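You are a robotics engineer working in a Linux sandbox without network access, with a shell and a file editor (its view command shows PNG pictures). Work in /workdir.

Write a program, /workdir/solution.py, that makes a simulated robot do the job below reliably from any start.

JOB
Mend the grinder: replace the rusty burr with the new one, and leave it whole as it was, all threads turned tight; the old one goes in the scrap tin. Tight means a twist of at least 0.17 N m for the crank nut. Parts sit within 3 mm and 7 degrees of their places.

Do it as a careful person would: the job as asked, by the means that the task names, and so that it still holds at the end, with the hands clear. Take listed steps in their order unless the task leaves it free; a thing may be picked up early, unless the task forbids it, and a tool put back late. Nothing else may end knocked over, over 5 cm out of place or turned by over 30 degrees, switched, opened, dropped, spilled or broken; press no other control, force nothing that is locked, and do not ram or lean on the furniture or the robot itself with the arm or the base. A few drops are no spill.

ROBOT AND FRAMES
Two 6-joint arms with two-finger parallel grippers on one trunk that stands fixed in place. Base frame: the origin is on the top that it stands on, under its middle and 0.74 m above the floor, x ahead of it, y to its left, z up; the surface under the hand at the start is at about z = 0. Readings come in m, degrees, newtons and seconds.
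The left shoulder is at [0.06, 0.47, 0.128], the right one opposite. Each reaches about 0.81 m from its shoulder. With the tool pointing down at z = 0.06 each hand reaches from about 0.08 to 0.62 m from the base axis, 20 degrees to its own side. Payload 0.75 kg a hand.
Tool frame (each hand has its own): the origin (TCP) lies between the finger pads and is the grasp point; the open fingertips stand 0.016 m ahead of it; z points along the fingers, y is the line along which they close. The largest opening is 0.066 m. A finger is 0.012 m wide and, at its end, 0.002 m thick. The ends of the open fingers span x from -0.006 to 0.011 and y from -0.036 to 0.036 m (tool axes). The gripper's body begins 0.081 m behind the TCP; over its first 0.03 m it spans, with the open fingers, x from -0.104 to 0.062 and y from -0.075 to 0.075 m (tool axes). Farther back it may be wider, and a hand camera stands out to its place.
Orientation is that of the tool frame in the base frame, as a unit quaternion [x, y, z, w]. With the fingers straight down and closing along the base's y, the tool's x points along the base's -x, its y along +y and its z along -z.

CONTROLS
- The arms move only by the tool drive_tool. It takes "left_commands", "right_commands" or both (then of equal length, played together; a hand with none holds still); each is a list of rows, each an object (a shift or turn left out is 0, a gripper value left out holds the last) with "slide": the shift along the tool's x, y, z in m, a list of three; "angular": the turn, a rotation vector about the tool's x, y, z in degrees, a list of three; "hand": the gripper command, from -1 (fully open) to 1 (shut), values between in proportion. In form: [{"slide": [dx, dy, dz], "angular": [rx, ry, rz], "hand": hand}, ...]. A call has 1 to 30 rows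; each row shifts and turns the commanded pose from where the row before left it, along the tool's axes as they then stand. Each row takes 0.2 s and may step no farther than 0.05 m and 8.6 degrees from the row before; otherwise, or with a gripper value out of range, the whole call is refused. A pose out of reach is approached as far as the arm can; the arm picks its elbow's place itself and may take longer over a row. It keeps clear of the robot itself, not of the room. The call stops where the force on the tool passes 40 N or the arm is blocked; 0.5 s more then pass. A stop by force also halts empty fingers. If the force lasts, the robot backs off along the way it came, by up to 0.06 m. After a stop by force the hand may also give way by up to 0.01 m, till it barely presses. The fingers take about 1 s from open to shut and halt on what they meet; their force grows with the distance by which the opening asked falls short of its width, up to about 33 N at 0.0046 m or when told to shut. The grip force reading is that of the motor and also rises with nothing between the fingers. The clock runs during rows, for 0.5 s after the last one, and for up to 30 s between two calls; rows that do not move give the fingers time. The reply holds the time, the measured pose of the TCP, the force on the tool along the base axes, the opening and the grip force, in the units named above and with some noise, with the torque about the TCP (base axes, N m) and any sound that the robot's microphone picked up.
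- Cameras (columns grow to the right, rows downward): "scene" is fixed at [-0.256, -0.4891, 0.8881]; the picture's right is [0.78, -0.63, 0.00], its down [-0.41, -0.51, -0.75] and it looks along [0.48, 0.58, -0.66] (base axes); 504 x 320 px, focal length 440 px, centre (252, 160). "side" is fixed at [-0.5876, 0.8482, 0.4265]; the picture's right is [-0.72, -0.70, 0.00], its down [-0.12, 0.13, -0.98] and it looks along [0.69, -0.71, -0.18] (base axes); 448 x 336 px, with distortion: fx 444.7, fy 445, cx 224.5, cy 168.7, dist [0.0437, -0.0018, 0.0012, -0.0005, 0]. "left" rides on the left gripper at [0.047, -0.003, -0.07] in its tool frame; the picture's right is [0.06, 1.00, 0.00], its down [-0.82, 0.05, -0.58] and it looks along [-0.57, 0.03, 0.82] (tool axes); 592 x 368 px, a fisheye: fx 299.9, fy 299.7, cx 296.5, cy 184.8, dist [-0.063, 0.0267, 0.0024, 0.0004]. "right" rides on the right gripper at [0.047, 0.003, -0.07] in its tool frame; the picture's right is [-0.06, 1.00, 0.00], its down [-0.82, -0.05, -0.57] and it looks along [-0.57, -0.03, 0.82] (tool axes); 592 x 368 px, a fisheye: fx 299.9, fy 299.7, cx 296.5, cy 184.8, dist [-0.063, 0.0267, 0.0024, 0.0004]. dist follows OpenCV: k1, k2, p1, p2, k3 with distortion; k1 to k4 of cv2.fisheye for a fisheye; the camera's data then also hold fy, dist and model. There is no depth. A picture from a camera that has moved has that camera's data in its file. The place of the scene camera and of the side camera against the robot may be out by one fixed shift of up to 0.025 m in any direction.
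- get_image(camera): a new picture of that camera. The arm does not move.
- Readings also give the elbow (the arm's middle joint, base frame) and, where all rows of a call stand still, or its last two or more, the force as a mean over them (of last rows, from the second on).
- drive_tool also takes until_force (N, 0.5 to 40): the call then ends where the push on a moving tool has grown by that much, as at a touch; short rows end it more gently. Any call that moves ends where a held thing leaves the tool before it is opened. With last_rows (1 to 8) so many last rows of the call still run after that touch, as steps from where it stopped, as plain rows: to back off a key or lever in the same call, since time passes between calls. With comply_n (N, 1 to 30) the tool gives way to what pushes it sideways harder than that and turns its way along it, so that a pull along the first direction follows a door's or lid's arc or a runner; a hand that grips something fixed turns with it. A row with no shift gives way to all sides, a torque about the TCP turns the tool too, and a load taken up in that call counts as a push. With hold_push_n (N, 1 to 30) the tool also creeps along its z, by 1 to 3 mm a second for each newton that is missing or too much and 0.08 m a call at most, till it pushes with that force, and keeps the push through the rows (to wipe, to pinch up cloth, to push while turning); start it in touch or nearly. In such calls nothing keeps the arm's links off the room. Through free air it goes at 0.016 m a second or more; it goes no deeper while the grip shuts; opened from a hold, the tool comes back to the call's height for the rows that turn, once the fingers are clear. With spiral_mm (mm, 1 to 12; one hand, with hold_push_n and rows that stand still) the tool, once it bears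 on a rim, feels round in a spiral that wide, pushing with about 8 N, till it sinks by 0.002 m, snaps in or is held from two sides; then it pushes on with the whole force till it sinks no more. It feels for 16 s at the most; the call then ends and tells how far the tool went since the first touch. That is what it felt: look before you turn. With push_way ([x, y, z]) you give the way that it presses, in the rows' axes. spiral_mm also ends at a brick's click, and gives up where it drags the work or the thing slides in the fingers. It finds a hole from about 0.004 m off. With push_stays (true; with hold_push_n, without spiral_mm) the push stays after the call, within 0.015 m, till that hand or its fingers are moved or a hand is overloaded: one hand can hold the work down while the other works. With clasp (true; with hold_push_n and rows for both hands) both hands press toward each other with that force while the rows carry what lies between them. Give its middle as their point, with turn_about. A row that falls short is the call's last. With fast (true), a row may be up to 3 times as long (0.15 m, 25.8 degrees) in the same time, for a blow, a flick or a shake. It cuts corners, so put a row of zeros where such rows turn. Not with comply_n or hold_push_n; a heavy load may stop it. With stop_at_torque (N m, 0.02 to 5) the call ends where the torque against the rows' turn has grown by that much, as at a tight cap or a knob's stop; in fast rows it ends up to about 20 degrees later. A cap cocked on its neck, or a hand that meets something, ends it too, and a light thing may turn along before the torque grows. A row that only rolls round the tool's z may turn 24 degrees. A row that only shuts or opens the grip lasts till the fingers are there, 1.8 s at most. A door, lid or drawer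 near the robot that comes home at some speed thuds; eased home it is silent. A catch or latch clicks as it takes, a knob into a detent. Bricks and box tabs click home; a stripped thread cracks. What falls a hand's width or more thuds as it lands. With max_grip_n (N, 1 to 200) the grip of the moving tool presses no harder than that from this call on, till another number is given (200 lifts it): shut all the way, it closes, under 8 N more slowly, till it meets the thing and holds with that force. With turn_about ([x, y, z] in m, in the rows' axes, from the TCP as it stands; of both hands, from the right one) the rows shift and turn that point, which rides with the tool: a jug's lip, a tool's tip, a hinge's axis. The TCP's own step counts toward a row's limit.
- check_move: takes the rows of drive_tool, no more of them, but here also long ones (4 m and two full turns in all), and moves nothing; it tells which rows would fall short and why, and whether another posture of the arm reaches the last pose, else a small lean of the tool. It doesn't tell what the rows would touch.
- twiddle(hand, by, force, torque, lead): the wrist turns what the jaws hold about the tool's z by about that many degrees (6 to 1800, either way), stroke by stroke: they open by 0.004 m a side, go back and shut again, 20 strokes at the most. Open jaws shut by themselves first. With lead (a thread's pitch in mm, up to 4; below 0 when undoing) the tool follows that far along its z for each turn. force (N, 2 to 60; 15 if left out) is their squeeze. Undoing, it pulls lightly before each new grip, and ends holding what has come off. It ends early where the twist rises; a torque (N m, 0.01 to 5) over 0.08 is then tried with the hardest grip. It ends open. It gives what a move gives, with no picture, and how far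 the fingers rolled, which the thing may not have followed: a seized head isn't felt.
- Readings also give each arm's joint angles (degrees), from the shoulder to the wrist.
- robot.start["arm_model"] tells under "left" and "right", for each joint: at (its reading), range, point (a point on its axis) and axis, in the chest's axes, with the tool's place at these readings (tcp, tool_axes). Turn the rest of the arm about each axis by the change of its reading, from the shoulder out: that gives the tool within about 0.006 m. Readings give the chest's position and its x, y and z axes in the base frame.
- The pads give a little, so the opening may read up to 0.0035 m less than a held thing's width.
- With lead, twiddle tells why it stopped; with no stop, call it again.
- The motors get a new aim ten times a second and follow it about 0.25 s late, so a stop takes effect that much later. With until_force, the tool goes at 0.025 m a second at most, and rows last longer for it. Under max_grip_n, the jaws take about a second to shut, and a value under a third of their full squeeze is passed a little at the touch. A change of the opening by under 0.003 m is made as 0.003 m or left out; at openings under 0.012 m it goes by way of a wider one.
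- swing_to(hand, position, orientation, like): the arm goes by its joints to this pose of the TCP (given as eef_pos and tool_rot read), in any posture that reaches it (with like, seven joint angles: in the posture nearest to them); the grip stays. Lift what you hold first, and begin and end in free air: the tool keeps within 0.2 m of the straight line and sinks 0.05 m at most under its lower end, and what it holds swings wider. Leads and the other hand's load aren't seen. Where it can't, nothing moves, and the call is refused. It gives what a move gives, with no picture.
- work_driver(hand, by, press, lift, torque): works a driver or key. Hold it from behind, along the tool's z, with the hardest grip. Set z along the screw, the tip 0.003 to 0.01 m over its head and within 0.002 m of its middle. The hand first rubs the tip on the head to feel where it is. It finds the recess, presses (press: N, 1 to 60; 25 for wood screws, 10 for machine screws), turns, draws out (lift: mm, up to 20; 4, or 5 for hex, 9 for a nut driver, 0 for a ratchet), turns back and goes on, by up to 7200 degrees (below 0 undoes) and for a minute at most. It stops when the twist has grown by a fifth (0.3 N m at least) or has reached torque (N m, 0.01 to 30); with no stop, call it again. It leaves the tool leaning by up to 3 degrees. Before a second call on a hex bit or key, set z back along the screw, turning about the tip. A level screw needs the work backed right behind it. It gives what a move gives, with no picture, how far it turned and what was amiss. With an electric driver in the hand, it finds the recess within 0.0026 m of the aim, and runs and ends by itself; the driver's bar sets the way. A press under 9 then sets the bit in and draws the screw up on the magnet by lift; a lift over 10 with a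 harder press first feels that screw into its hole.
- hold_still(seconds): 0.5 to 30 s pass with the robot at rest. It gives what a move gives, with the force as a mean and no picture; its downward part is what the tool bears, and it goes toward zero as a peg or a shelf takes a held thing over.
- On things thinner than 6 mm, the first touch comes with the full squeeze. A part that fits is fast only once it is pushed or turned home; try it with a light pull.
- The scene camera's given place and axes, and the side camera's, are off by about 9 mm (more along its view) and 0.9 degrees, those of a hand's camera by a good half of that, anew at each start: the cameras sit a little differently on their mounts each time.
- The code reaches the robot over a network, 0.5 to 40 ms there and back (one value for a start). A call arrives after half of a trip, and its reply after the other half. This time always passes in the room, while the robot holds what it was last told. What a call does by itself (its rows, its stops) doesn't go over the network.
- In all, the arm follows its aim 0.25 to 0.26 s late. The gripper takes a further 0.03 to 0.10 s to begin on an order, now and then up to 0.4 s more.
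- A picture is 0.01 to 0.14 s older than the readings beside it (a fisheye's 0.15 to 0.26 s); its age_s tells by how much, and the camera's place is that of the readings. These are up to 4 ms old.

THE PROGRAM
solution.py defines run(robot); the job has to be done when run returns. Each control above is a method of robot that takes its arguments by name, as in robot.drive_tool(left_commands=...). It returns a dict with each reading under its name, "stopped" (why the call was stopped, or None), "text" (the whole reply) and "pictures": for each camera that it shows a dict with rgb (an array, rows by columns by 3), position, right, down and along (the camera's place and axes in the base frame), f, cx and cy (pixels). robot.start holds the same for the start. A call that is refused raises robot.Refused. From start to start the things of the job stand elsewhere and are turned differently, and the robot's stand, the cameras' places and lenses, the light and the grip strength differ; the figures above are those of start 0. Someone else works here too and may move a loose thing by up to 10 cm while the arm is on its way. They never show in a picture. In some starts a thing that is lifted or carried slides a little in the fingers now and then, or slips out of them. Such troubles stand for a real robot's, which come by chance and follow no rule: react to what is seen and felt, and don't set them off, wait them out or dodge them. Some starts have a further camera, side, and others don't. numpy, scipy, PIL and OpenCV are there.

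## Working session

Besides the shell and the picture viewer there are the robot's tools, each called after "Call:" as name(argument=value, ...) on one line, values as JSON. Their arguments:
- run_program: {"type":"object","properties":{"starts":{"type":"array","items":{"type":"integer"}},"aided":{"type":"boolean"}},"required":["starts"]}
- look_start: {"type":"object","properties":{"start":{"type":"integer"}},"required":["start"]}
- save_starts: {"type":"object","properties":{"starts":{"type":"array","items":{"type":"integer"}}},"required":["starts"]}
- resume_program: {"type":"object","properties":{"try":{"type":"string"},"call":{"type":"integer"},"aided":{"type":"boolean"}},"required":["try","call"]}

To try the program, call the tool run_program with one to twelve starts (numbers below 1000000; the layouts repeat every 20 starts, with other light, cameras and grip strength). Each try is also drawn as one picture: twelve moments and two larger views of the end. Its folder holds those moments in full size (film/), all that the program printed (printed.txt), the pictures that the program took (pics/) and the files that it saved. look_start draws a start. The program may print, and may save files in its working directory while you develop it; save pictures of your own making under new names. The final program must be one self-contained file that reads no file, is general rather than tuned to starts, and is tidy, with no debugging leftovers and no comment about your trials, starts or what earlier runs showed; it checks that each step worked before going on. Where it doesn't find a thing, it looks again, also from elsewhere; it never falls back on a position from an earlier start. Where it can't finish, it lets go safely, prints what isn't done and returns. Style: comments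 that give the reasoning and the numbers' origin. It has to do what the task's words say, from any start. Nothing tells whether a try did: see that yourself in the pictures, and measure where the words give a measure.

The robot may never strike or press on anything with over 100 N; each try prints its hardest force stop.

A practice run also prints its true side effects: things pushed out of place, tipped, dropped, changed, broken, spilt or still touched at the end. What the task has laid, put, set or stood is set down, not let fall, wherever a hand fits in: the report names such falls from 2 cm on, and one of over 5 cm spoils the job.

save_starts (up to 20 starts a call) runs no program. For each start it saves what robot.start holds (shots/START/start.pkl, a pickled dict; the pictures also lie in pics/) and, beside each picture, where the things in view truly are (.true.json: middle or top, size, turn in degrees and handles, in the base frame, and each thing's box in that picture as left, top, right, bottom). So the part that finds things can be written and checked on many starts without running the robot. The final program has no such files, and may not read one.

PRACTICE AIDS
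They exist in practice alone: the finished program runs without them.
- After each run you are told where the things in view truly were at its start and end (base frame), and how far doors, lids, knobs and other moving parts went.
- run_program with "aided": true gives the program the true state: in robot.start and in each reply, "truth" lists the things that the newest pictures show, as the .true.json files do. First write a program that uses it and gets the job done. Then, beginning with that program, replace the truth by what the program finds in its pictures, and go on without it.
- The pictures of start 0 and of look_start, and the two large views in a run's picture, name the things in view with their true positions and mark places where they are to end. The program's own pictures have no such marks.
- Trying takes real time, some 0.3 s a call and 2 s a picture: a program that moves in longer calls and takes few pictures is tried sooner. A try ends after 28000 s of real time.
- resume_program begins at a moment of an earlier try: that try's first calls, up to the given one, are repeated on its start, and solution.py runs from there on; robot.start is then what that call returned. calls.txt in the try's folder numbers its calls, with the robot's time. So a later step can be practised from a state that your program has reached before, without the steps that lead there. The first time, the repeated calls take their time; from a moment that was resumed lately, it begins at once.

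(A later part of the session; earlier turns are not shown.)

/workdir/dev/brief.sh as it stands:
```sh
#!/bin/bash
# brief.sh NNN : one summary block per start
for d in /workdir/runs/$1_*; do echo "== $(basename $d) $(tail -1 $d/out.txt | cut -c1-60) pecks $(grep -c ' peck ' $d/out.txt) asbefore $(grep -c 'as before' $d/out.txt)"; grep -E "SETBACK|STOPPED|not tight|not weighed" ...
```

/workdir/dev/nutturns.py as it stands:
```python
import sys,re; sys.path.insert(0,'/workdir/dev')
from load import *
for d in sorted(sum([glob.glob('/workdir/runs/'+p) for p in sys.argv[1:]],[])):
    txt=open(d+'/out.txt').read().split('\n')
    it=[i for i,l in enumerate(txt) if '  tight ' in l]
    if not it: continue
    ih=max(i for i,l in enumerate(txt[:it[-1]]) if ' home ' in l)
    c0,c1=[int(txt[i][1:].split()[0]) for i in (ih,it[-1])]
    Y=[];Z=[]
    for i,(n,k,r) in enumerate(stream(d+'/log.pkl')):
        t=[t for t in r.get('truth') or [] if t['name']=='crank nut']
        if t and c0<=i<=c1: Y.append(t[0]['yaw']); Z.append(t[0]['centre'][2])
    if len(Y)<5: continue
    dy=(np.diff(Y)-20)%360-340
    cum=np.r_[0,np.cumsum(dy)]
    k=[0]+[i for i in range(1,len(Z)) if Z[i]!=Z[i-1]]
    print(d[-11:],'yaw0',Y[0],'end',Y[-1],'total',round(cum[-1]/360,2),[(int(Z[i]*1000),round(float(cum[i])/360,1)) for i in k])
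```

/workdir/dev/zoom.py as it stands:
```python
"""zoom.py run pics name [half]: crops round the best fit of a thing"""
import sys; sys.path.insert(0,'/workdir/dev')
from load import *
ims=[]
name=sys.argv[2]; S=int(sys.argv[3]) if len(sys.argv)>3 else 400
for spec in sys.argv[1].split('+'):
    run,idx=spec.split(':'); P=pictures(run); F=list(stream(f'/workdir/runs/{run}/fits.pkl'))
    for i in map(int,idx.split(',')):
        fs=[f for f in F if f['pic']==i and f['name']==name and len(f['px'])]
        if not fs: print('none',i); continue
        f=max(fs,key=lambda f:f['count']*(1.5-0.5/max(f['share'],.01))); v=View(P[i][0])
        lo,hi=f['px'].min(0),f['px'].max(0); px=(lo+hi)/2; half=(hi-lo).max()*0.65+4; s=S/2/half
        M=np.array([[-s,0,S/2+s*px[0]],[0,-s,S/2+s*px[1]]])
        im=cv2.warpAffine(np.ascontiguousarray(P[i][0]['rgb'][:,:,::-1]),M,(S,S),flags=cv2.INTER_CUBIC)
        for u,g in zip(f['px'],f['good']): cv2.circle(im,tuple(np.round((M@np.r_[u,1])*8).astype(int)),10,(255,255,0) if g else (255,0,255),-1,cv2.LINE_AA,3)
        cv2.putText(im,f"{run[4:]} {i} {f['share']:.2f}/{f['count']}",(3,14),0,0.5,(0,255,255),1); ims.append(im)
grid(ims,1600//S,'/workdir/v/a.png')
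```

Call:
run_program(starts=[39,40,41,42,43,44,45,46,47,48,49,50], aided=true)

```text
start 39: the program ran to its end; ended at 925 s after 593 calls; force stops 0; side effects: none; picture: runs/031_start39/film.png
truly, at the start (base frame, m): new burr middle [0.34, 0.164, 0.011], turned 141.0 degrees; grinder hopper middle [0.245, 0.0, 0.138], turned -90.0 degrees; grinder crank middle [0.245, -0.042, 0.189], turned -90.0 degrees; crank nut middle [0.245, 0.0, 0.188], turned -90.0 degrees; rusty burr middle [0.245, 0.0, 0.108], turned -90.0 degrees; scrap tin top [0.262, -0.285, 0.004], turned -72.0 degrees; grinder drawer middle [0.227, 0.0, 0.028], slid to 0.0 (shut 0.0, open 0.065); scrap tin middle [0.262, -0.285, 0.013], turned -72.0 degrees; leaflet middle [0.551, 0.006, 0.133], turned -72.0 degrees
truly, at the end (base frame, m): new burr middle [0.246, -0.001, 0.108], turned 90.0 degrees; grinder hopper middle [0.246, 0.0, 0.138], turned -91.0 degrees; grinder crank middle [0.245, -0.042, 0.189], turned -91.0 degrees; crank nut middle [0.245, 0.0, 0.189], turned -32.0 degrees; rusty burr middle [0.263, -0.283, 0.015], turned -150.0 degrees; scrap tin top [0.262, -0.285, 0.004], turned -72.0 degrees; scrap tin middle [0.262, -0.285, 0.013], turned -72.0 degrees
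truly, parts that move: grinder drawer slides from 0 (shut) to 65 (open) mm: 0 at the start, 0 to 0 on the way, 0 at the end
Trying again: the hopper is not to be made out in the fingers.
Trying again: the hopper is not to be made out in the fingers.

start 40: the program ran to its end; ended at 827 s after 541 calls; force stops 0; side effects: none; picture: runs/031_start40/film.png
truly, at the start (base frame, m): new burr middle [0.186, 0.257, 0.011], turned 46.0 degrees; grinder hopper middle [0.245, 0.1, 0.138], turned -90.0 degrees; grinder crank middle [0.245, 0.058, 0.189], turned -90.0 degrees; crank nut middle [0.245, 0.1, 0.188], turned -90.0 degrees; rusty burr middle [0.245, 0.1, 0.108], turned -90.0 degrees; scrap tin top [0.239, -0.068, 0.004], turned 89.0 degrees; grinder drawer middle [0.227, 0.1, 0.028], slid to 0.0 (shut 0.0, open 0.065)
truly, at the end (base frame, m): new burr middle [0.245, 0.1, 0.108], turned 91.0 degrees; grinder hopper middle [0.244, 0.1, 0.138], turned -90.0 degrees; grinder crank middle [0.245, 0.058, 0.189], turned -91.0 degrees; crank nut middle [0.245, 0.1, 0.189], turned -47.0 degrees; rusty burr middle [0.239, -0.073, 0.015], turned -30.0 degrees; scrap tin top [0.239, -0.068, 0.004], turned 89.0 degrees
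truly, parts that move: grinder drawer slides from 0 (shut) to 65 (open) mm: 0 at the start, 0 to 0 on the way, 0 at the end

start 41: the program ran to its end; ended at 1421 s after 956 calls; force stops 0; side effects: none; picture: runs/031_start41/film.png
truly, at the start (base frame, m): new burr middle [0.094, 0.205, 0.011], turned 87.0 degrees; grinder hopper middle [0.245, 0.1, 0.138], turned -90.0 degrees; grinder crank middle [0.245, 0.058, 0.189], turned -90.0 degrees; crank nut middle [0.245, 0.1, 0.188], turned -90.0 degrees; rusty burr middle [0.245, 0.1, 0.108], turned -90.0 degrees; scrap tin top [0.185, -0.201, 0.004], turned -82.0 degrees; grinder drawer middle [0.227, 0.1, 0.028], slid to 0.0 (shut 0.0, open 0.065); leaflet middle [0.522, 0.113, 0.133], turned -80.0 degrees; scrap tin middle [0.185, -0.201, 0.013], turned -82.0 degrees
truly, at the end (base frame, m): new burr middle [0.245, 0.1, 0.108], turned 90.0 degrees; grinder hopper middle [0.245, 0.099, 0.138], turned -89.0 degrees; grinder crank middle [0.245, 0.058, 0.189], turned -91.0 degrees; crank nut middle [0.245, 0.1, 0.189], turned 73.0 degrees; rusty burr middle [0.183, -0.198, 0.015], turned -92.0 degrees; scrap tin top [0.185, -0.201, 0.004], turned -82.0 degrees; scrap tin middle [0.185, -0.201, 0.013], turned -82.0 degrees
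truly, parts that move: grinder drawer slides from 0 (shut) to 65 (open) mm: 0 at the start, 0 to 0 on the way, 0 at the end
Trying again: the crank does not lie as it did.

start 42: the program ran to its end; ended at 829 s after 518 calls; force stops 0; side effects: none; picture: runs/031_start42/film.png
truly, at the start (base frame, m): new burr middle [0.257, 0.276, 0.011], turned 43.0 degrees; grinder hopper middle [0.195, 0.0, 0.138], turned -90.0 degrees; grinder crank middle [0.195, -0.042, 0.189], turned -90.0 degrees; crank nut middle [0.195, 0.0, 0.188], turned -90.0 degrees; rusty burr middle [0.195, 0.0, 0.108], turned -90.0 degrees; scrap tin top [0.273, -0.288, 0.004], turned -51.0 degrees; grinder drawer middle [0.177, 0.0, 0.028], slid to 0.0 (shut 0.0, open 0.065); scrap tin middle [0.273, -0.288, 0.013], turned -51.0 degrees; leaflet middle [0.536, -0.053, 0.133], turned -96.0 degrees
truly, at the end (base frame, m): new burr middle [0.195, 0.0, 0.108], turned -90.0 degrees; grinder hopper middle [0.196, 0.0, 0.138], turned -90.0 degrees; grinder crank middle [0.195, -0.042, 0.189], turned -91.0 degrees; crank nut middle [0.195, 0.0, 0.189], turned -23.0 degrees; rusty burr middle [0.273, -0.289, 0.015], turned -150.0 degrees; scrap tin top [0.273, -0.288, 0.004], turned -51.0 degrees; scrap tin middle [0.273, -0.288, 0.013], turned -51.0 degrees
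truly, parts that move: grinder drawer slides from 0 (shut) to 65 (open) mm: 0 at the start, 0 to 0 on the way, 0 at the end

start 43: the program ran to its end; ended at 855 s after 571 calls; force stops 0; side effects: none; picture: runs/031_start43/film.png
truly, at the start (base frame, m): new burr middle [0.124, -0.052, 0.011], turned -66.0 degrees; grinder hopper middle [0.195, 0.1, 0.138], turned -90.0 degrees; grinder crank middle [0.195, 0.058, 0.189], turned -90.0 degrees; crank nut middle [0.195, 0.1, 0.188], turned -90.0 degrees; rusty burr middle [0.195, 0.1, 0.108], turned -90.0 degrees; scrap tin top [0.121, -0.204, 0.004], turned -119.0 degrees; leaflet middle [0.402, -0.009, 0.133], turned -91.0 degrees; scrap tin middle [0.121, -0.204, 0.013], turned -119.0 degrees; grinder drawer middle [0.177, 0.1, 0.028], slid to 0.0 (shut 0.0, open 0.065)
truly, at the end (base frame, m): new burr middle [0.195, 0.101, 0.108], turned -90.0 degrees; grinder hopper middle [0.195, 0.1, 0.138], turned -90.0 degrees; grinder crank middle [0.195, 0.058, 0.189], turned -91.0 degrees; crank nut middle [0.195, 0.1, 0.189], turned -22.0 degrees; rusty burr middle [0.125, -0.202, 0.015], turned -89.0 degrees; scrap tin top [0.121, -0.204, 0.004], turned -119.0 degrees; scrap tin middle [0.121, -0.204, 0.013], turned -119.0 degrees
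truly, parts that move: grinder drawer slides from 0 (shut) to 65 (open) mm: 0 at the start, 0 to 0 on the way, 0 at the end
Trying again: the rusty burr slipped out of the fingers.
Trying again: the hopper does not lie as it did.

start 44: the program ran to its end; ended at 1210 s after 773 calls; force stops 1, the hardest at 44 N; side effects: none; picture: runs/031_start44/film.png
truly, at the start (base frame, m): new burr middle [0.196, 0.165, 0.011], turned -137.0 degrees; grinder hopper middle [0.245, 0.0, 0.138], turned -90.0 degrees; grinder crank middle [0.245, -0.042, 0.189], turned -90.0 degrees; crank nut middle [0.245, 0.0, 0.188], turned -90.0 degrees; rusty burr middle [0.245, 0.0, 0.108], turned -90.0 degrees; scrap tin top [0.132, -0.24, 0.004], turned -128.0 degrees; grinder drawer middle [0.227, 0.0, 0.028], slid to 0.0 (shut 0.0, open 0.065); scrap tin middle [0.132, -0.24, 0.013], turned -128.0 degrees; leaflet middle [0.551, 0.066, 0.133], turned -92.0 degrees
truly, at the end (base frame, m): new burr middle [0.245, -0.001, 0.108], turned -90.0 degrees; grinder hopper middle [0.245, 0.0, 0.138], turned -90.0 degrees; grinder crank middle [0.245, -0.042, 0.189], turned -90.0 degrees; crank nut middle [0.245, 0.0, 0.189], turned 144.0 degrees; rusty burr middle [0.13, -0.237, 0.015], turned -120.0 degrees; scrap tin top [0.132, -0.24, 0.004], turned -128.0 degrees; scrap tin middle [0.132, -0.24, 0.013], turned -128.0 degrees
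truly, parts that move: grinder drawer slides from 0 (shut) to 65 (open) mm: 0 at the start, 0 to 0 on the way, 0 at the end
Trying again: the left arm stopped in row 8 (left hand): the held thing left the tool; the commanded pose is now the measured one.
Trying again: the right arm stopped in row 3 (right hand): the force on the tool passed its limit at 44 N (the readings are from after the stop); the commanded pose is now the measured one.
Trying again: the left arm stopped in row 8 (left hand): the held thing left the tool; the commanded pose is now the measured one.
Trying again: the crank slipped out of the fingers.

start 45: the program ran to its end; ended at 872 s after 597 calls; force stops 0; side effects: none; picture: runs/031_start45/film.png
truly, at the start (base frame, m): new burr middle [0.359, 0.216, 0.011], turned 31.0 degrees; grinder hopper middle [0.295, 0.05, 0.138], turned -90.0 degrees; grinder crank middle [0.295, 0.008, 0.189], turned -90.0 degrees; crank nut middle [0.295, 0.05, 0.188], turned -90.0 degrees; rusty burr middle [0.295, 0.05, 0.108], turned -90.0 degrees; scrap tin top [0.41, -0.21, 0.004], turned -73.0 degrees; grinder drawer middle [0.277, 0.05, 0.028], slid to 0.0 (shut 0.0, open 0.065); scrap tin middle [0.41, -0.21, 0.013], turned -73.0 degrees; leaflet middle [0.59, 0.185, 0.133], turned -107.0 degrees
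truly, at the end (base frame, m): new burr middle [0.295, 0.049, 0.108], turned 90.0 degrees; grinder hopper middle [0.295, 0.049, 0.138], turned -90.0 degrees; grinder crank middle [0.295, 0.008, 0.189], turned -91.0 degrees; crank nut middle [0.295, 0.05, 0.189], turned -20.0 degrees; rusty burr middle [0.412, -0.206, 0.015], turned -121.0 degrees; scrap tin top [0.41, -0.21, 0.004], turned -73.0 degrees; scrap tin middle [0.41, -0.21, 0.013], turned -73.0 degrees
truly, parts that move: grinder drawer slides from 0 (shut) to 65 (open) mm: 0 at the start, 0 to 0 on the way, 0 at the end

start 46: the program ran to its end; ended at 912 s after 631 calls; force stops 0; side effects: none; picture: runs/031_start46/film.png
truly, at the start (base frame, m): new burr middle [0.165, 0.362, 0.011], turned -178.0 degrees; grinder hopper middle [0.195, 0.05, 0.138], turned -90.0 degrees; grinder crank middle [0.195, 0.008, 0.189], turned -90.0 degrees; crank nut middle [0.195, 0.05, 0.188], turned -90.0 degrees; rusty burr middle [0.195, 0.05, 0.108], turned -90.0 degrees; scrap tin top [0.136, -0.172, 0.004], turned -53.0 degrees; leaflet middle [0.435, 0.114, 0.133], turned -94.0 degrees; grinder drawer middle [0.177, 0.05, 0.028], slid to 0.0 (shut 0.0, open 0.065)
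truly, at the end (base frame, m): new burr middle [0.195, 0.05, 0.108], turned 90.0 degrees; grinder hopper middle [0.196, 0.05, 0.138], turned -90.0 degrees; grinder crank middle [0.194, 0.008, 0.189], turned -92.0 degrees; crank nut middle [0.195, 0.05, 0.188], turned -15.0 degrees; rusty burr middle [0.131, -0.172, 0.015], turned -120.0 degrees; scrap tin top [0.136, -0.172, 0.004], turned -53.0 degrees
truly, parts that move: grinder drawer slides from 0 (shut) to 65 (open) mm: 0 at the start, 0 to 0 on the way, 0 at the end

start 47: the program ran to its end; ended at 946 s after 646 calls; force stops 0; side effects: none; picture: runs/031_start47/film.png
truly, at the start (base frame, m): new burr middle [0.385, 0.011, 0.011], turned -174.0 degrees; grinder hopper middle [0.245, -0.05, 0.138], turned -90.0 degrees; grinder crank middle [0.245, -0.092, 0.189], turned -90.0 degrees; crank nut middle [0.245, -0.05, 0.188], turned -90.0 degrees; rusty burr middle [0.245, -0.05, 0.108], turned -90.0 degrees; scrap tin top [0.388, -0.254, 0.004], turned -89.0 degrees; scrap tin middle [0.388, -0.254, 0.013], turned -89.0 degrees; grinder drawer middle [0.227, -0.05, 0.028], slid to 0.0 (shut 0.0, open 0.065)
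truly, at the end (base frame, m): new burr middle [0.245, -0.05, 0.108], turned -90.0 degrees; grinder hopper middle [0.246, -0.05, 0.138], turned -90.0 degrees; grinder crank middle [0.245, -0.092, 0.189], turned -91.0 degrees; crank nut middle [0.245, -0.05, 0.189], turned -141.0 degrees; rusty burr middle [0.389, -0.253, 0.015], turned -150.0 degrees; scrap tin top [0.388, -0.254, 0.004], turned -89.0 degrees; scrap tin middle [0.388, -0.254, 0.013], turned -89.0 degrees
truly, parts that move: grinder drawer slides from 0 (shut) to 65 (open) mm: 0 at the start, 0 to 0 on the way, 0 at the end
Trying again: the crank nut does not lie as it did.

start 48: the program ran to its end; ended at 907 s after 590 calls; force stops 0; side effects: none; picture: runs/031_start48/film.png
truly, at the start (base frame, m): new burr middle [0.279, 0.257, 0.011], turned 103.0 degrees; grinder hopper middle [0.295, 0.1, 0.138], turned -90.0 degrees; grinder crank middle [0.295, 0.058, 0.189], turned -90.0 degrees; crank nut middle [0.295, 0.1, 0.188], turned -90.0 degrees; rusty burr middle [0.295, 0.1, 0.108], turned -90.0 degrees; scrap tin top [0.186, -0.209, 0.004], turned -67.0 degrees; grinder drawer middle [0.277, 0.1, 0.028], slid to 0.0 (shut 0.0, open 0.065); leaflet middle [0.516, 0.11, 0.133], turned -88.0 degrees; scrap tin middle [0.186, -0.209, 0.013], turned -67.0 degrees
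truly, at the end (base frame, m): new burr middle [0.295, 0.1, 0.108], turned 90.0 degrees; grinder hopper middle [0.295, 0.1, 0.138], turned -88.0 degrees; grinder crank middle [0.295, 0.058, 0.189], turned -90.0 degrees; crank nut middle [0.295, 0.1, 0.189], turned -22.0 degrees; rusty burr middle [0.184, -0.208, 0.015], turned -60.0 degrees; scrap tin top [0.186, -0.209, 0.004], turned -67.0 degrees; scrap tin middle [0.186, -0.209, 0.013], turned -67.0 degrees
truly, parts that move: grinder drawer slides from 0 (shut) to 65 (open) mm: 0 at the start, 0 to 0 on the way, 0 at the end

start 49: the program ran to its end; ended at 837 s after 546 calls; force stops 0; side effects: none; picture: runs/031_start49/film.png
truly, at the start (base frame, m): new burr middle [0.225, 0.262, 0.011], turned 99.0 degrees; grinder hopper middle [0.245, 0.0, 0.138], turned -90.0 degrees; grinder crank middle [0.245, -0.042, 0.189], turned -90.0 degrees; crank nut middle [0.245, 0.0, 0.188], turned -90.0 degrees; rusty burr middle [0.245, 0.0, 0.108], turned -90.0 degrees; scrap tin top [0.32, -0.222, 0.004], turned -79.0 degrees; scrap tin middle [0.32, -0.222, 0.013], turned -79.0 degrees
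truly, at the end (base frame, m): new burr middle [0.246, -0.001, 0.108], turned 90.0 degrees; grinder hopper middle [0.245, 0.0, 0.138], turned -91.0 degrees; grinder crank middle [0.244, -0.042, 0.189], turned -91.0 degrees; crank nut middle [0.245, 0.0, 0.189], turned 9.0 degrees; rusty burr middle [0.317, -0.22, 0.015], turned -150.0 degrees; scrap tin top [0.32, -0.222, 0.004], turned -79.0 degrees; scrap tin middle [0.32, -0.222, 0.013], turned -79.0 degrees
truly, parts that move: grinder drawer slides from 0 (shut) to 65 (open) mm: 0 at the start, 0 to 0 on the way, 0 at the end

start 50: the program ran to its end; ended at 1139 s after 731 calls; force stops 1, the hardest at 40 N; side effects: none; picture: runs/031_start50/film.png
truly, at the start (base frame, m): new burr middle [0.238, 0.152, 0.011], turned -138.0 degrees; grinder hopper middle [0.245, 0.0, 0.138], turned -90.0 degrees; grinder crank middle [0.245, -0.042, 0.189], turned -90.0 degrees; crank nut middle [0.245, 0.0, 0.188], turned -90.0 degrees; rusty burr middle [0.245, 0.0, 0.108], turned -90.0 degrees; scrap tin top [0.344, -0.18, 0.004], turned -114.0 degrees; grinder drawer middle [0.227, 0.0, 0.028], slid to 0.0 (shut 0.0, open 0.065); scrap tin middle [0.344, -0.18, 0.013], turned -114.0 degrees; leaflet middle [0.609, 0.132, 0.133], turned -92.0 degrees
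truly, at the end (base frame, m): new burr middle [0.245, 0.0, 0.108], turned -89.0 degrees; grinder hopper middle [0.245, 0.0, 0.138], turned -91.0 degrees; grinder crank middle [0.245, -0.042, 0.189], turned -91.0 degrees; crank nut middle [0.245, 0.0, 0.189], turned -109.0 degrees; rusty burr middle [0.344, -0.179, 0.015], turned -120.0 degrees; scrap tin top [0.344, -0.18, 0.004], turned -114.0 degrees; scrap tin middle [0.344, -0.18, 0.013], turned -114.0 degrees
truly, parts that move: grinder drawer slides from 0 (shut) to 65 (open) mm: 0 at the start, 0 to 0 on the way, 0 at the end
Trying again: the nut does not come off.
Trying again: the left arm stopped in row 8 (left hand): the held thing left the tool; the commanded pose is now the measured one.
Trying again: the left arm stopped in row 5 (left hand): the force on the tool passed its limit at 40 N (the readings are from after the stop); the commanded pose is now the measured one.
Trying again: the right arm stopped in row 7 (right hand): the held thing left the tool; the commanded pose is now the measured one.
```

```bash
cd /workdir; bash dev/brief.sh 031; python3 dev/nutturns.py '031*'
```

```text
== 031_start39 [593 p71 925s] END 0 924.8 pecks 2 asbefore 1
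[307 p44 501s]   not weighed
[313 p45 518s] SETBACK the hopper is not to be made out in the fingers
[316 p46 523s]   not weighed
[321 p47 529s] SETBACK the hopper is not to be made out in the fingers
[325 p48 534s]   not weighed
== 031_start40 [541 p62 827s] END 0 826.8 pecks 1 asbefore 0
== 031_start41 [956 p101 1421s] END 0 1421.0 pecks 5 asbefore 0
[370 p48 546s] SETBACK the crank does not lie as it did
== 031_start42 [518 p62 829s] END 0 829.3 pecks 0 asbefore 0
== 031_start43 [571 p69 854s] END 0 854.5 pecks 1 asbefore 0
[211 p31 360s] SETBACK the rusty burr slipped out of the fingers
[320 p47 502s] SETBACK the hopper does not lie as it did
== 031_start44 [773 p85 1210s] END 0 1209.7 pecks 1 asbefore 0
[135 p13 260s] SETBACK the left arm stopped in row 8 (left hand): the held thing left the tool; the commanded pose is now the measured one
[171 p19 319s] SETBACK the right arm stopped in row 3 (right hand): the force on the tool passed its limit at 44 N (the readings are from after the st
[235 p25 429s] SETBACK the left arm stopped in row 8 (left hand): the held thing left the tool; the commanded pose is now the measured one
[319 p38 558s] SETBACK the crank slipped out of the fingers
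== 031_start45 [597 p62 872s] END 0 871.9 pecks 5 asbefore 1
== 031_start46 [631 p68 912s] END 0 911.5 pecks 3 asbefore 0
[589 p63 858s]   not tight 0.1 [ 0.    0.06 -0.01  0.11  0.12  0.14  0.16  0.16  0.14  0.22  0.2 ] 0.023
[603 p63 874s]   not tight 0.1 [0.   0.12 0.06 0.   0.1  0.15 0.17 0.21 0.23 0.23 0.22] 0.023
== 031_start47 [646 p71 946s] END 0 945.8 pecks 4 asbefore 1
[460 p55 646s] SETBACK the crank nut does not lie as it did
[616 p66 909s]   not tight 0.11 [0.   0.12 0.08 0.11 0.02 0.13 0.03 0.22 0.21 0.22 0.28] 0.0231
== 031_start48 [590 p70 906s] END 0 906.5 pecks 0 asbefore 0
[558 p64 863s]   not tight 0.13 [0.   0.03 0.03 0.11 0.12 0.15 0.14 0.22 0.25 0.23 0.28] 0.0232
== 031_start49 [546 p62 837s] END 0 837.1 pecks 2 asbefore 0
== 031_start50 [731 p86 1139s] END 0 1139.0 pecks 0 asbefore 1
[151 p13 305s] SETBACK the nut does not come off
[186 p19 367s] SETBACK the left arm stopped in row 8 (left hand): the held thing left the tool; the commanded pose is now the measured one
[220 p25 414s] SETBACK the left arm stopped in row 5 (left hand): the force on the tool passed its limit at 40 N (the readings are from after the stop
[258 p31 472s] SETBACK the right arm stopped in row 7 (right hand): the held thing left the tool; the commanded pose is now the measured one
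[701 p81 1103s]   not tight 0.12 [ 0.    0.04  0.06  0.07  0.04 -0.01  0.06  0.12  0.13  0.17  0.17] 0.0232
031_start39 yaw0 -31.0 end -32.0 total -6.0 [(194, 0.0), (193, -1.0), (192, -2.2), (191, -3.0), (190, -4.6), (189, -5.5)]
031_start40 yaw0 -44.0 end -47.0 total -6.01 [(194, 0.0), (193, -1.1), (192, -2.2), (191, -3.1), (190, -4.6), (189, -5.5)]
031_start41 yaw0 74.0 end 73.0 total -6.0 [(194, 0.0), (193, -1.1), (192, -2.2), (191, -3.1), (190, -4.6), (189, -5.5)]
031_start42 yaw0 -20.0 end -23.0 total -6.01 [(194, 0.0), (193, -1.1), (192, -2.2), (191, -3.1), (190, -4.6), (189, -5.5)]
031_start43 yaw0 -17.0 end -22.0 total -6.01 [(194, 0.0), (193, -1.1), (192, -2.2), (191, -3.1), (190, -4.6), (189, -5.5)]
031_start44 yaw0 148.0 end 144.0 total -6.01 [(194, 0.0), (193, -1.1), (192, -2.2), (191, -3.1), (190, -4.6), (189, -5.5)]
031_start45 yaw0 -19.0 end -20.0 total -6.0 [(194, 0.0), (193, -1.1), (192, -2.2), (191, -3.1), (190, -4.0), (191, -4.0), (190, -4.6), (189, -5.5)]
031_start46 yaw0 0.0 end -15.0 total -6.04 [(194, 0.0), (193, -1.1), (192, -2.2), (191, -3.1), (190, -4.6), (189, -5.5), (188, -6.0)]
031_start47 yaw0 -138.0 end -141.0 total -6.01 [(194, 0.0), (193, -1.1), (192, -2.2), (191, -3.1), (190, -4.6), (189, -5.5)]
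031_start48 yaw0 -17.0 end -22.0 total -6.01 [(194, 0.0), (193, -1.1), (192, -2.2), (191, -3.1), (190, -4.6), (189, -5.5)]
031_start49 yaw0 12.0 end 9.0 total -6.01 [(194, 0.0), (193, -1.2), (192, -2.0), (191, -3.2), (190, -4.1), (189, -5.6)]
031_start50 yaw0 -104.0 end -109.0 total -6.01 [(194, 0.0), (193, -1.1), (192, -2.2), (191, -3.1), (190, -4.6), (189, -5.5)]
```

```bash
cd /workdir; awk '/===== seat the new/,/END/' runs/031_start41/out.txt | grep -v "creep\|blob\|known\|stroke\|bite at" | cut -c1-175
```

```text
[235 p34 383s] ===== seat the new burr
[235 p34 383s] checkpoint 5 call 235
[239 p35 394s]   note new burr at [ 86.7 205.4   8. ] yaw 178.1 tilt 0.0 | truth@239 [ 94. 205.  11.] yaw 177.0 tilt 0
[239 p35 394s] plan new burr seat left 0.16 turn 90 lean 12 seat 0
[243 p36 402s]   note new burr at [ 89.1 205.3   6.8] yaw 178.1 tilt 0.0 | truth@243 [ 94. 205.  11.] yaw 177.0 tilt 0
[246 p37 405s]   note new burr at [ 89.9 207.    9.3] yaw 178.1 tilt 0.0 | truth@246 [ 94. 205.  11.] yaw 177.0 tilt 0
[249 p37 408s]   at grip [ 0.77 -0.13  0.44  0.21 -0.22 -0.06]
[253 p38 413s]   weigh new burr [ 0.09  0.14 -0.99  0.43  2.11  0.37] 0.79 227
[259 p39 428s]   calibrate left [ 0.14  0.32 -0.34 -0.23 -0.03  0.37] 0.93 123
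[259 p39 428s]   weigh new burr [ 0.   -0.22  0.13 -1.09  0.02  0.08] 0.79 206
[259 p39 428s]   over gate [ 1.73  0.38 22.87  0.19 -1.12  0.44] at [244.  103.4 130.9] yaw -178.9 tilt 1.1 | truth@259 [247. 100. 130.] yaw 180.0 tilt 2
[278 p39 442s]   home [ 0.09 -1.24  0.72 -0.69  0.46  0.23] at [241.8 101.5 108.7] yaw -179.1 tilt 0.8 | truth@278 [245.  99. 108.] yaw 180.0 tilt 1
[284 p40 449s]   calibrate left [-0.93 -0.72  0.6   0.05  0.1  -0.19] 0.97 237
[284 p40 449s]   mounted new burr [ 0.02 -0.55  0.06 -0.14 -0.68  1.33] 0.82 at [241.9 102.5 108.1] yaw -178.0 tilt 0.4 | truth@284 [245.  99. 108.] yaw 180.0 tilt 0
[284 p40 449s] ===== put the hopper back
[284 p40 449s] checkpoint 6 call 284
[287 p41 455s]   note hopper at [415.9 480.4  30.6] yaw 91.2 tilt 0.0 | truth@287 [424. 475.  31.] yaw 91.0 tilt 0
[287 p41 455s] plan hopper seat left 0.16 turn -90 lean 12 seat 0
[291 p42 462s]   note hopper at [414.1 479.6  30.5] yaw 91.3 tilt 0.0 | truth@291 [424. 475.  31.] yaw 91.0 tilt 0
[294 p43 466s]   note hopper at [413.1 480.3  31.2] yaw 91.5 tilt 0.0 | truth@294 [424. 475.  31.] yaw 91.0 tilt 0
[299 p43 471s]   at grip [-0.02 -0.29 -0.7  -0.    0.41 -0.51]
[304 p44 475s]   weigh hopper [ 0.28  0.03 -0.68 -0.15 -1.16 -0.25] 0.81 190
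[309 p45 491s]   weigh hopper [ 0.04  0.03 -0.03  0.01 -0.   -0.01] 0.79 185
[309 p45 491s]   over gate [ 0.46  0.44 65.8   0.44  0.2   0.35] at [242.3 103.7 203.8] yaw 1.0 tilt 0.5 | truth@309 [245. 100. 204.] yaw 0.0 tilt 1
[330 p45 506s]     peck 1.2 0.0 0.0
[357 p45 527s]   home [-0.32  0.35 -0.   -0.47 -0.33 -0.03] at [243.  103.2 138. ] yaw 0.6 tilt 0.6 | truth@357 [245.  99. 138.] yaw 0.0 tilt 0
[363 p46 534s]   calibrate left [ 0.01 -0.02 -0.14 -0.01  0.18 -0.06] 0.97 102
[363 p46 534s]   mounted hopper [ 0.41 -1.51 -0.23 -0.57 -0.2  -0.01] 0.94 at [242.3 101.9 137.8] yaw 0.6 tilt 0.6 | truth@363 [245. 100. 138.] yaw 0.0 tilt 0
[363 p46 534s] ===== put the crank back
[363 p46 534s] checkpoint 7 call 363
[366 p47 539s]   note crank at [292.9 378.3  17.6] yaw 68.0 tilt 0.0 | truth@366 [300. 376.  20.] yaw 67.0 tilt 0
[366 p47 539s] plan crank seat left 0.16 turn -90 lean 12 seat 0
[370 p48 546s]   note crank at [343.9 393.5  16.9] yaw 75.9 tilt 0.0 | truth@370 [352. 390.  20.] yaw 75.0 tilt 0
[370 p48 546s] SETBACK the crank does not lie as it did
[376 p49 556s]   note crank at [343.4 393.   17.9] yaw 75.9 tilt 0.0 | truth@376 [352. 390.  20.] yaw 75.0 tilt 0
[376 p49 556s] plan crank seat left 1.36 turn -90 lean 12 seat 0
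[380 p50 560s]   note crank at [343.5 393.   17.8] yaw 75.9 tilt 0.0 | truth@380 [352. 390.  20.] yaw 75.0 tilt 0
[383 p51 563s]   note crank at [343.2 394.3  19.1] yaw 76.0 tilt 0.0 | truth@383 [352. 390.  20.] yaw 75.0 tilt 0
[388 p51 568s]   at grip [-0.05 -0.65 -0.66 -0.11  0.26 -0.52]
[392 p52 572s]   weigh crank [-0.47  0.   -0.44 -0.06 -0.2  -0.51] 0.98 181
[396 p53 583s]   calibrate left [ 1.23 -1.18  0.42 -1.08 -0.24  0.27] 0.89 102
[396 p53 583s]   weigh crank [ 0.04 -0.06 -0.1  -0.22  0.09 -0.04] 0.93 174
[396 p53 583s]   over gate [-1.34 -0.9  36.71  0.56 -0.01  0.01] at [241.1  59.7 225.3] yaw 0.7 tilt 0.6 | truth@396 [244.  57. 226.] yaw 0.0 tilt 1
[425 p53 604s]   home [-0.48  0.57 -0.56 -1.52 -0.61  0.28] at [242.2  61.2 189.5] yaw 0.9 tilt 1.6 | truth@425 [245.  58. 189.] yaw 0.0 tilt 0
[431 p54 611s]   calibrate left [-0.24 -0.5  -1.6  -0.02 -0.22  0.18] 0.8 233
[431 p54 611s]   mounted crank [-0.58  0.29  0.69  4.65 -0.36  0.54] 0.94 at [242.2  59.4 186.2] yaw 1.2 tilt 4.7 | truth@431 [245.  57. 187.] yaw 0.0 tilt 4
[431 p54 611s] ===== screw the crank nut tight
[431 p54 611s] checkpoint 8 call 431
[434 p55 616s]   note crank nut at [251.7 279.2   4.6] yaw 45.1 tilt 0.0 | truth@434 [258. 277.   7.] yaw 118.0 tilt 0
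[434 p55 616s] plan crank nut seat left 0.0 turn -75 lean 0 seat 0
[438 p56 622s]   note crank nut at [250.2 279.5   5.3] yaw 45.1 tilt 0.0 | truth@438 [258. 277.   7.] yaw 118.0 tilt 0
[441 p57 625s]   note crank nut at [251.7 279.7   4.8] yaw 45.1 tilt 0.0 | truth@441 [258. 277.   7.] yaw 118.0 tilt 0
[447 p57 631s]   at grip [-1.17 -0.18  0.86  0.23  0.17 -0.11]
[453 p58 636s]   weigh crank nut [-0.18 -0.06 -1.73 -0.   -1.    0.04] 0.84 62
[457 p59 646s]   calibrate left [-1.34  0.37  1.11  0.33  1.22  0.04] 0.82 134
[457 p59 646s]   weigh crank nut [ 0.14  0.13 -0.16 -0.1   0.6  -0.1 ] 0.92 67
[457 p59 646s]   over gate [-1.36 -1.85 23.55  0.89  0.39 -0.31] at [240.6 101.  211.5] yaw 15.3 tilt 1.0 | truth@457 [243.  98. 212.] yaw 88.0 tilt 2
[472 p59 658s]   home [0.05 0.28 6.21 0.16 0.15 0.02] at [242.1 103.  194.2] yaw 15.7 tilt 0.2 | truth@472 [245. 100. 194.] yaw 88.0 tilt 0
[515 p59 786s]   stopped: stopped in row 13 (left hand): the torque grew by the amount asked; the commanded pose is now the measured one
[522 p59 794s]   tight 0.11 [0.   0.33 0.31] 0.0234
[528 p60 801s]   calibrate left [ 0.18  0.2  -2.56 -0.06  0.2   0.38] 0.75 251
[531 p61 805s]   calibrate left [-1.19 -0.93  0.52 -0.23  0.71  0.01] 0.77 255
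[531 p61 805s]   mounted crank nut [ 0.07 -0.02  0.51  0.41 -1.8   0.  ] 0.9 at [241.7 103.3 188.5] yaw -147.8 tilt 1.4 | truth@531 [245. 100. 189.] yaw 84.0 tilt 0
[531 p61 805s] ===== see that all is in its place
[531 p61 805s] checkpoint 9 call 531
[533 p62 807s]   calibrate left [-0.12  0.06 -0.34 -0.    0.04 -0.08] 0.95 122
[533 p62 807s]   mounted hopper [ 0.67  0.09 -0.23  0.22  0.58 -7.51] 0.75 at [242.9 103.  137.8] yaw -6.9 tilt 0.6 | truth@533 [246. 100. 138.] yaw -2.0 tilt 0
[536 p63 811s]   calibrate left [ 0.01 -1.68  0.25 -0.94  0.22 -0.01] 0.98 103
[536 p63 811s]   mounted hopper [-1.39 -1.77  3.04 -1.99  2.06 -3.43] 0.72 at [241.7 102.3 141. ] yaw -2.8 tilt 2.9 | truth@536 [246. 100. 138.] yaw -2.0 tilt 0
[539 p64 818s]   calibrate left [ 0.89  2.51 -4.9   0.78 -0.25  0.05] 0.87 118
[539 p64 818s]   mounted hopper [ 0.28  0.52  0.68  0.28 -0.36 -6.37] 0.76 at [242.  103.4 138.7] yaw -5.7 tilt 0.5 | truth@539 [246. 100. 138.] yaw -2.0 tilt 0
[541 p65 819s]   calibrate left [ 0.17 -0.37 -0.68  0.23 -0.29  0.02] 0.95 118
[541 p65 819s]   mounted crank [ 0.18 -0.17  1.12  0.41  0.2  -0.89] 0.91 at [242.   60.3 189.8] yaw -0.2 tilt 0.5 | truth@541 [245.  58. 189.] yaw -1.0 tilt 0
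[544 p66 822s]   calibrate left [-1.48  0.74  2.93  0.15 -0.49  0.22] 0.93 94
[544 p66 822s]   mounted crank nut [ 0.17  0.14  0.73 -0.25 -0.49  0.  ] 0.97 at [241.9 103.4 188.7] yaw -147.8 tilt 0.4 | truth@544 [245. 100. 189.] yaw 84.0 tilt 0
[544 p66 822s] plan crank nut table left 3.0 turn 90 lean 0 table 0
[547 p67 828s] parking crank nut [0.25 0.28 0.01] -15 0.55 0.55
[551 p68 833s]   calibrate left [-0.14 -0.06  0.2   0.25 -0.73  0.36] 0.94 101
[557 p69 840s]   at grip [ 0.28 -0.65  0.22  0.08 -0.   -0.03]
[598 p69 943s]   pull 0.08985144188000671 [ -1.2   5.8 -14.8]
[605 p69 960s]   pull 7.902532690247238 [-0.3  3.3 -4.4]
[609 p70 963s]   weigh crank nut [ 1.15  0.11 -0.91 -0.11 -0.17 -0.07] 0.92 68
[613 p71 972s]   weigh crank nut [-1.73  0.29  2.41  0.45 12.34 -0.93] 0.78 56
[626 p71 983s]   down [ 0.15  0.03 -1.43  0.34 -0.14 -0.42] [-4.2  3.3 17.6]
[632 p72 989s]   note crank nut at [248.8 279.4   4.5] yaw -105.4 tilt 0.0 | truth@632 [255. 277.   7.] yaw 188.0 tilt 0
[632 p72 989s] plan crank table left 3.22 turn -90 lean 12 table 0
[635 p73 996s] parking crank [0.09 0.18 0.02] -84 0.74 0.74
[639 p74 1001s]   calibrate left [ 2.68 -0.3  -1.29  0.08 -0.99  0.27] 0.91 107
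[645 p75 1008s]   at grip [ 0.08 -0.41  0.85  0.09 -0.1  -0.07]
[650 p76 1013s]   weigh crank [ 0.54 -0.06 -0.19  0.08 -0.03 -0.33] 0.97 174
[654 p77 1022s]   weigh crank [ 0.01 -0.   -0.05  0.19 -0.15 -0.03] 0.96 176
[664 p77 1031s]   down [-0.05 -0.74 -0.04 -0.12  0.05  0.12] [-1.1  5.8 17.4]
[670 p78 1038s]   note crank at [ 88.6 179.2  18.6] yaw 5.8 tilt 0.0 | truth@670 [ 94. 178.  20.] yaw 5.0 tilt 0
[670 p78 1038s] plan hopper seat left 0.17 turn -90 lean 12 seat 0
[674 p79 1043s]   calibrate left [-0.31  1.27  0.94  0.14 -0.21 -0.08] 0.98 113
[680 p80 1050s]   at grip [-0.2   0.02 -0.7   0.33 -0.08  0.09]
[684 p81 1057s]   weigh hopper [-0.22 -0.09  0.03 -1.19 -1.15 -4.91] 0.8 188
[689 p82 1062s]   weigh hopper [ 0.03  0.03  0.01  0.18 -0.03  0.39] 0.77 177
[689 p82 1062s]   over gate [ 0.38 -0.41 68.33  0.44  0.45 -0.27] at [242.1 102.9 206.3] yaw 0.4 tilt 0.6 | truth@689 [246. 100. 206.] yaw 0.0 tilt 1
[708 p82 1077s]     peck 1.2 0.0 0.0
[721 p82 1087s]     peck -0.5999999999999998 1.0392304845413263 0.0
[737 p82 1099s]     peck -0.6000000000000004 -1.039230484541326 0.0
[762 p82 1118s]   home [ 0.47  0.62  0.65 -0.92  0.17 -0.12] at [241.7 102.2 138.6] yaw 0.5 tilt 0.9 | truth@762 [245.  99. 138.] yaw 1.0 tilt 0
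[768 p83 1125s]   calibrate left [-0.44 -0.2   0.72  0.03  0.06 -0.06] 0.98 101
[768 p83 1125s]   mounted hopper [-0.34 -1.87 -0.21 -0.92 -0.36  0.66] 0.93 at [241.4 101.7 137.8] yaw 1.3 tilt 1.0 | truth@768 [245.  99. 138.] yaw 1.0 tilt 0
[771 p84 1130s]   note crank at [ 88.9 178.5  17.8] yaw 6.0 tilt 0.0 | truth@771 [ 94. 178.  20.] yaw 5.0 tilt 0
[771 p84 1130s] plan crank seat left 0.16 turn -90 lean 12 seat 0
[775 p85 1134s]   note crank at [ 89.6 178.2  16.9] yaw 6.1 tilt 0.0 | truth@775 [ 94. 178.  20.] yaw 5.0 tilt 0
[778 p86 1137s]   note crank at [ 90.1 179.1  18.8] yaw 6.0 tilt 0.0 | truth@778 [ 94. 178.  20.] yaw 5.0 tilt 0
[782 p86 1141s]   at grip [-0.27 -0.77  0.61 -0.2  -0.1  -0.  ]
[786 p87 1145s]   weigh crank [-0.12  0.02 -0.26  0.44 -0.13 -0.42] 0.98 177
[790 p88 1155s]   calibrate left [ 0.24 -1.88  0.22 -1.11 -0.56  0.53] 0.91 108
[790 p88 1155s]   weigh crank [ 0.08 -0.01 -0.15 -0.21  0.31  0.03] 0.97 176
[790 p88 1155s]   over gate [-0.52  0.02 35.07  0.71  0.16  0.02] at [241.9  60.7 223.5] yaw 0.7 tilt 0.7 | truth@790 [244.  58. 224.] yaw 0.0 tilt 1
[809 p88 1169s]     peck 1.2 0.0 0.0
[829 p88 1184s]   home [-0.67  0.26 -0.19  0.43  0.4  -0.09] at [242.9  60.9 188.5] yaw 0.6 tilt 0.6 | truth@829 [245.  57. 188.] yaw 0.0 tilt 1
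[835 p89 1191s]   calibrate left [ 0.16 -0.38 -1.36  0.46 -0.68  0.37] 0.79 226
[835 p89 1191s]   mounted crank [ 0.13  0.22  0.58  4.47 -0.18  0.55] 0.93 at [243.   59.4 186.2] yaw 1.2 tilt 4.5 | truth@835 [245.  57. 187.] yaw 0.0 tilt 4
[838 p90 1195s]   note crank nut at [247.4 279.4   3.7] yaw -105.4 tilt 0.0 | truth@838 [255. 277.   7.] yaw 188.0 tilt 0
[838 p90 1195s] plan crank nut seat left 0.0 turn 75 lean 0 seat 0
[842 p91 1203s]   note crank nut at [245.9 280.    5.3] yaw -105.4 tilt 0.0 | truth@842 [255. 277.   7.] yaw 188.0 tilt 0
[845 p92 1206s]   note crank nut at [247.7 280.4   4.7] yaw -105.4 tilt 0.0 | truth@845 [255. 277.   7.] yaw 188.0 tilt 0
[849 p92 1211s]   at grip [ 0.35 -0.12  0.84 -0.2   0.1   0.27]
[854 p93 1215s]   weigh crank nut [ 0.13 -0.12 -1.29  0.02 -0.7   0.08] 0.84 59
[858 p94 1225s]   calibrate left [-1.29  1.04  0.55  0.37  0.8   0.31] 0.83 137
[858 p94 1225s]   weigh crank nut [ 0.14  0.11 -0.14  0.3   0.54 -0.04] 0.93 66
[858 p94 1225s]   over gate [-0.76 -0.27 25.01  0.19  0.35 -0.05] at [240.8 102.9 213. ] yaw -134.4 tilt 0.4 | truth@858 [243.  99. 213.] yaw 164.0 tilt 1
[872 p94 1236s]   home [ 0.9   0.64  6.05 -0.85 -0.8   0.34] at [242.7 103.6 194. ] yaw -134.0 tilt 1.2 | truth@872 [245. 100. 194.] yaw 164.0 tilt 0
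[921 p94 1368s]   stopped: stopped in row 13 (left hand): the torque grew by the amount asked; the commanded pose is now the measured one
[931 p94 1379s]   tight 0.12 [0.   0.13 0.17 0.18 0.26 0.3 ] 0.0231
[937 p95 1387s]   calibrate left [ 0.83  0.44 -1.66  0.4   0.39  0.66] 0.71 238
[940 p96 1392s]   calibrate left [-1.68 -0.2  -3.34  0.48  1.15  0.22] 0.69 247
[943 p97 1398s]   calibrate left [ 2.32  1.64  2.45 -0.09 -1.42  0.21] 0.82 226
[943 p97 1398s]   mounted crank nut [-0.31  0.14  0.46 -0.81  0.57  0.  ] 0.95 at [241.9 103.1 188.5] yaw 61.2 tilt 0.9 | truth@943 [245. 100. 189.] yaw 163.0 tilt 0
[945 p98 1399s]   calibrate left [ 0.4   0.   -0.68  0.1  -0.1   0.08] 0.92 98
[945 p98 1399s]   mounted hopper [-0.48 -0.17  0.55 -0.3  -0.6   1.85] 0.84 at [241.1 103.  138.5] yaw 2.5 tilt 0.7 | truth@945 [245.  99. 138.] yaw 1.0 tilt 0
[947 p99 1401s]   calibrate left [-0.25  0.19  0.53  0.04 -0.75  0.22] 0.83 236
[947 p99 1401s]   mounted crank [-0.04  0.11  0.05  0.67  1.21 -0.99] 0.93 at [242.1  60.5 188.6] yaw -0.3 tilt 1.4 | truth@947 [245.  58. 189.] yaw -1.0 tilt 0
[950 p100 1404s]   calibrate left [ 0.99 -0.88 -0.26  0.   -0.74  0.4 ] 0.8 230
[950 p100 1404s]   mounted crank nut [ 0.1  -0.07  0.46 -0.7   0.31  0.  ] 0.91 at [242.3 102.9 188.5] yaw 61.2 tilt 0.7 | truth@950 [245. 100. 189.] yaw 163.0 tilt 0
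[955 p101 1416s]   note rusty burr at [ 183.2 -195.7   12.8] yaw -1.2 tilt 0.0 | truth@955 [ 183. -198.   15.] yaw -2.0 tilt 0
[956 p101 1421s] END 0 1421.0
```

```bash
cd /workdir; python3 dev/zoom.py 031_start41:46,62,63,64,98+031_start39:44,45,46 "hopper" 400; cp v/a.png v/b.png; python3 dev/zoom.py 031_start41:70,71,58,59 "crank nut" 400;  awk '/===== put the hopper/,/===== put the crank/' runs/031_start39/out.txt | grep -v "creep\|blob\|known\|stroke\|bite at" | cut -c1-175
```

```text
[285 p40 473s] ===== put the hopper back
[285 p40 473s] checkpoint 6 call 285
[289 p41 483s]   note hopper at [ 452.1 -378.6   30.3] yaw -76.7 tilt 0.0 | truth@289 [ 447. -378.   31.] yaw -76.0 tilt 0
[289 p41 483s] plan hopper seat right 0.41 turn 90 lean 12 seat 0
[293 p42 487s]   note hopper at [ 452.5 -378.7   31.2] yaw -76.6 tilt 0.0 | truth@293 [ 447. -378.   31.] yaw -76.0 tilt 0
[296 p43 490s]   note hopper at [ 451.8 -379.1   31.3] yaw -76.5 tilt 0.0 | truth@296 [ 447. -378.   31.] yaw -76.0 tilt 0
[302 p43 496s]   at grip [ 0.3  -0.57 -1.3   0.05 -0.04 -0.06]
[307 p44 501s]   not weighed
[313 p45 518s] SETBACK the hopper is not to be made out in the fingers
[316 p46 523s]   not weighed
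[321 p47 529s] SETBACK the hopper is not to be made out in the fingers
[325 p48 534s]   not weighed
[339 p49 555s]   down [ 1.13  1.78 17.56  0.11 -0.91 -0.05] [ 1.8  2.8 18.3]
[345 p50 562s]   note hopper at [ 411.1 -220.6   30.3] yaw -24.3 tilt 0.0 | truth@345 [ 406. -221.   31.] yaw -24.0 tilt 0
[345 p50 562s] plan hopper seat right 2.83 turn 90 lean 12 seat 0
[349 p51 566s]   note hopper at [ 411.1 -220.8   31.3] yaw -24.2 tilt 0.0 | truth@349 [ 406. -221.   31.] yaw -24.0 tilt 0
[352 p52 570s]   note hopper at [ 410.2 -221.1   31.1] yaw -24.2 tilt 0.0 | truth@352 [ 406. -221.   31.] yaw -24.0 tilt 0
[356 p52 574s]   at grip [0.25 0.02 0.07 0.03 0.06 0.15]
[361 p53 578s]   weigh hopper [ 0.06  0.02 -0.18  0.33 -0.54  0.14] 0.81 217
[368 p54 593s]   weigh hopper [-0.02 -0.04  0.12  0.05 -0.05 -0.13] 0.73 202
[368 p54 593s]   over gate [ 0.78  1.17 62.78 -0.63  0.17  0.21] at [249.    0.9 200.8] yaw 0.1 tilt 0.6 | truth@368 [246.   0. 200.] yaw 0.0 tilt 1
[399 p54 619s]   home [ 0.26  0.3   0.19  0.34 -0.47 -0.39] at [248.8   0.5 138.2] yaw -0.5 tilt 0.6 | truth@399 [246.   0. 138.] yaw -1.0 tilt 0
[405 p55 626s]   calibrate right [ 0.24  0.06  0.58 -0.1  -0.18  0.27] 0.97 103
[405 p55 626s]   mounted hopper [ 0.68  1.26 -0.69  0.79 -0.21 -0.44] 0.93 at [248.9   0.9 137.3] yaw -0.6 tilt 0.8 | truth@405 [246.   0. 138.] yaw -1.0 tilt 0
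[405 p55 626s] ===== put the crank back
```

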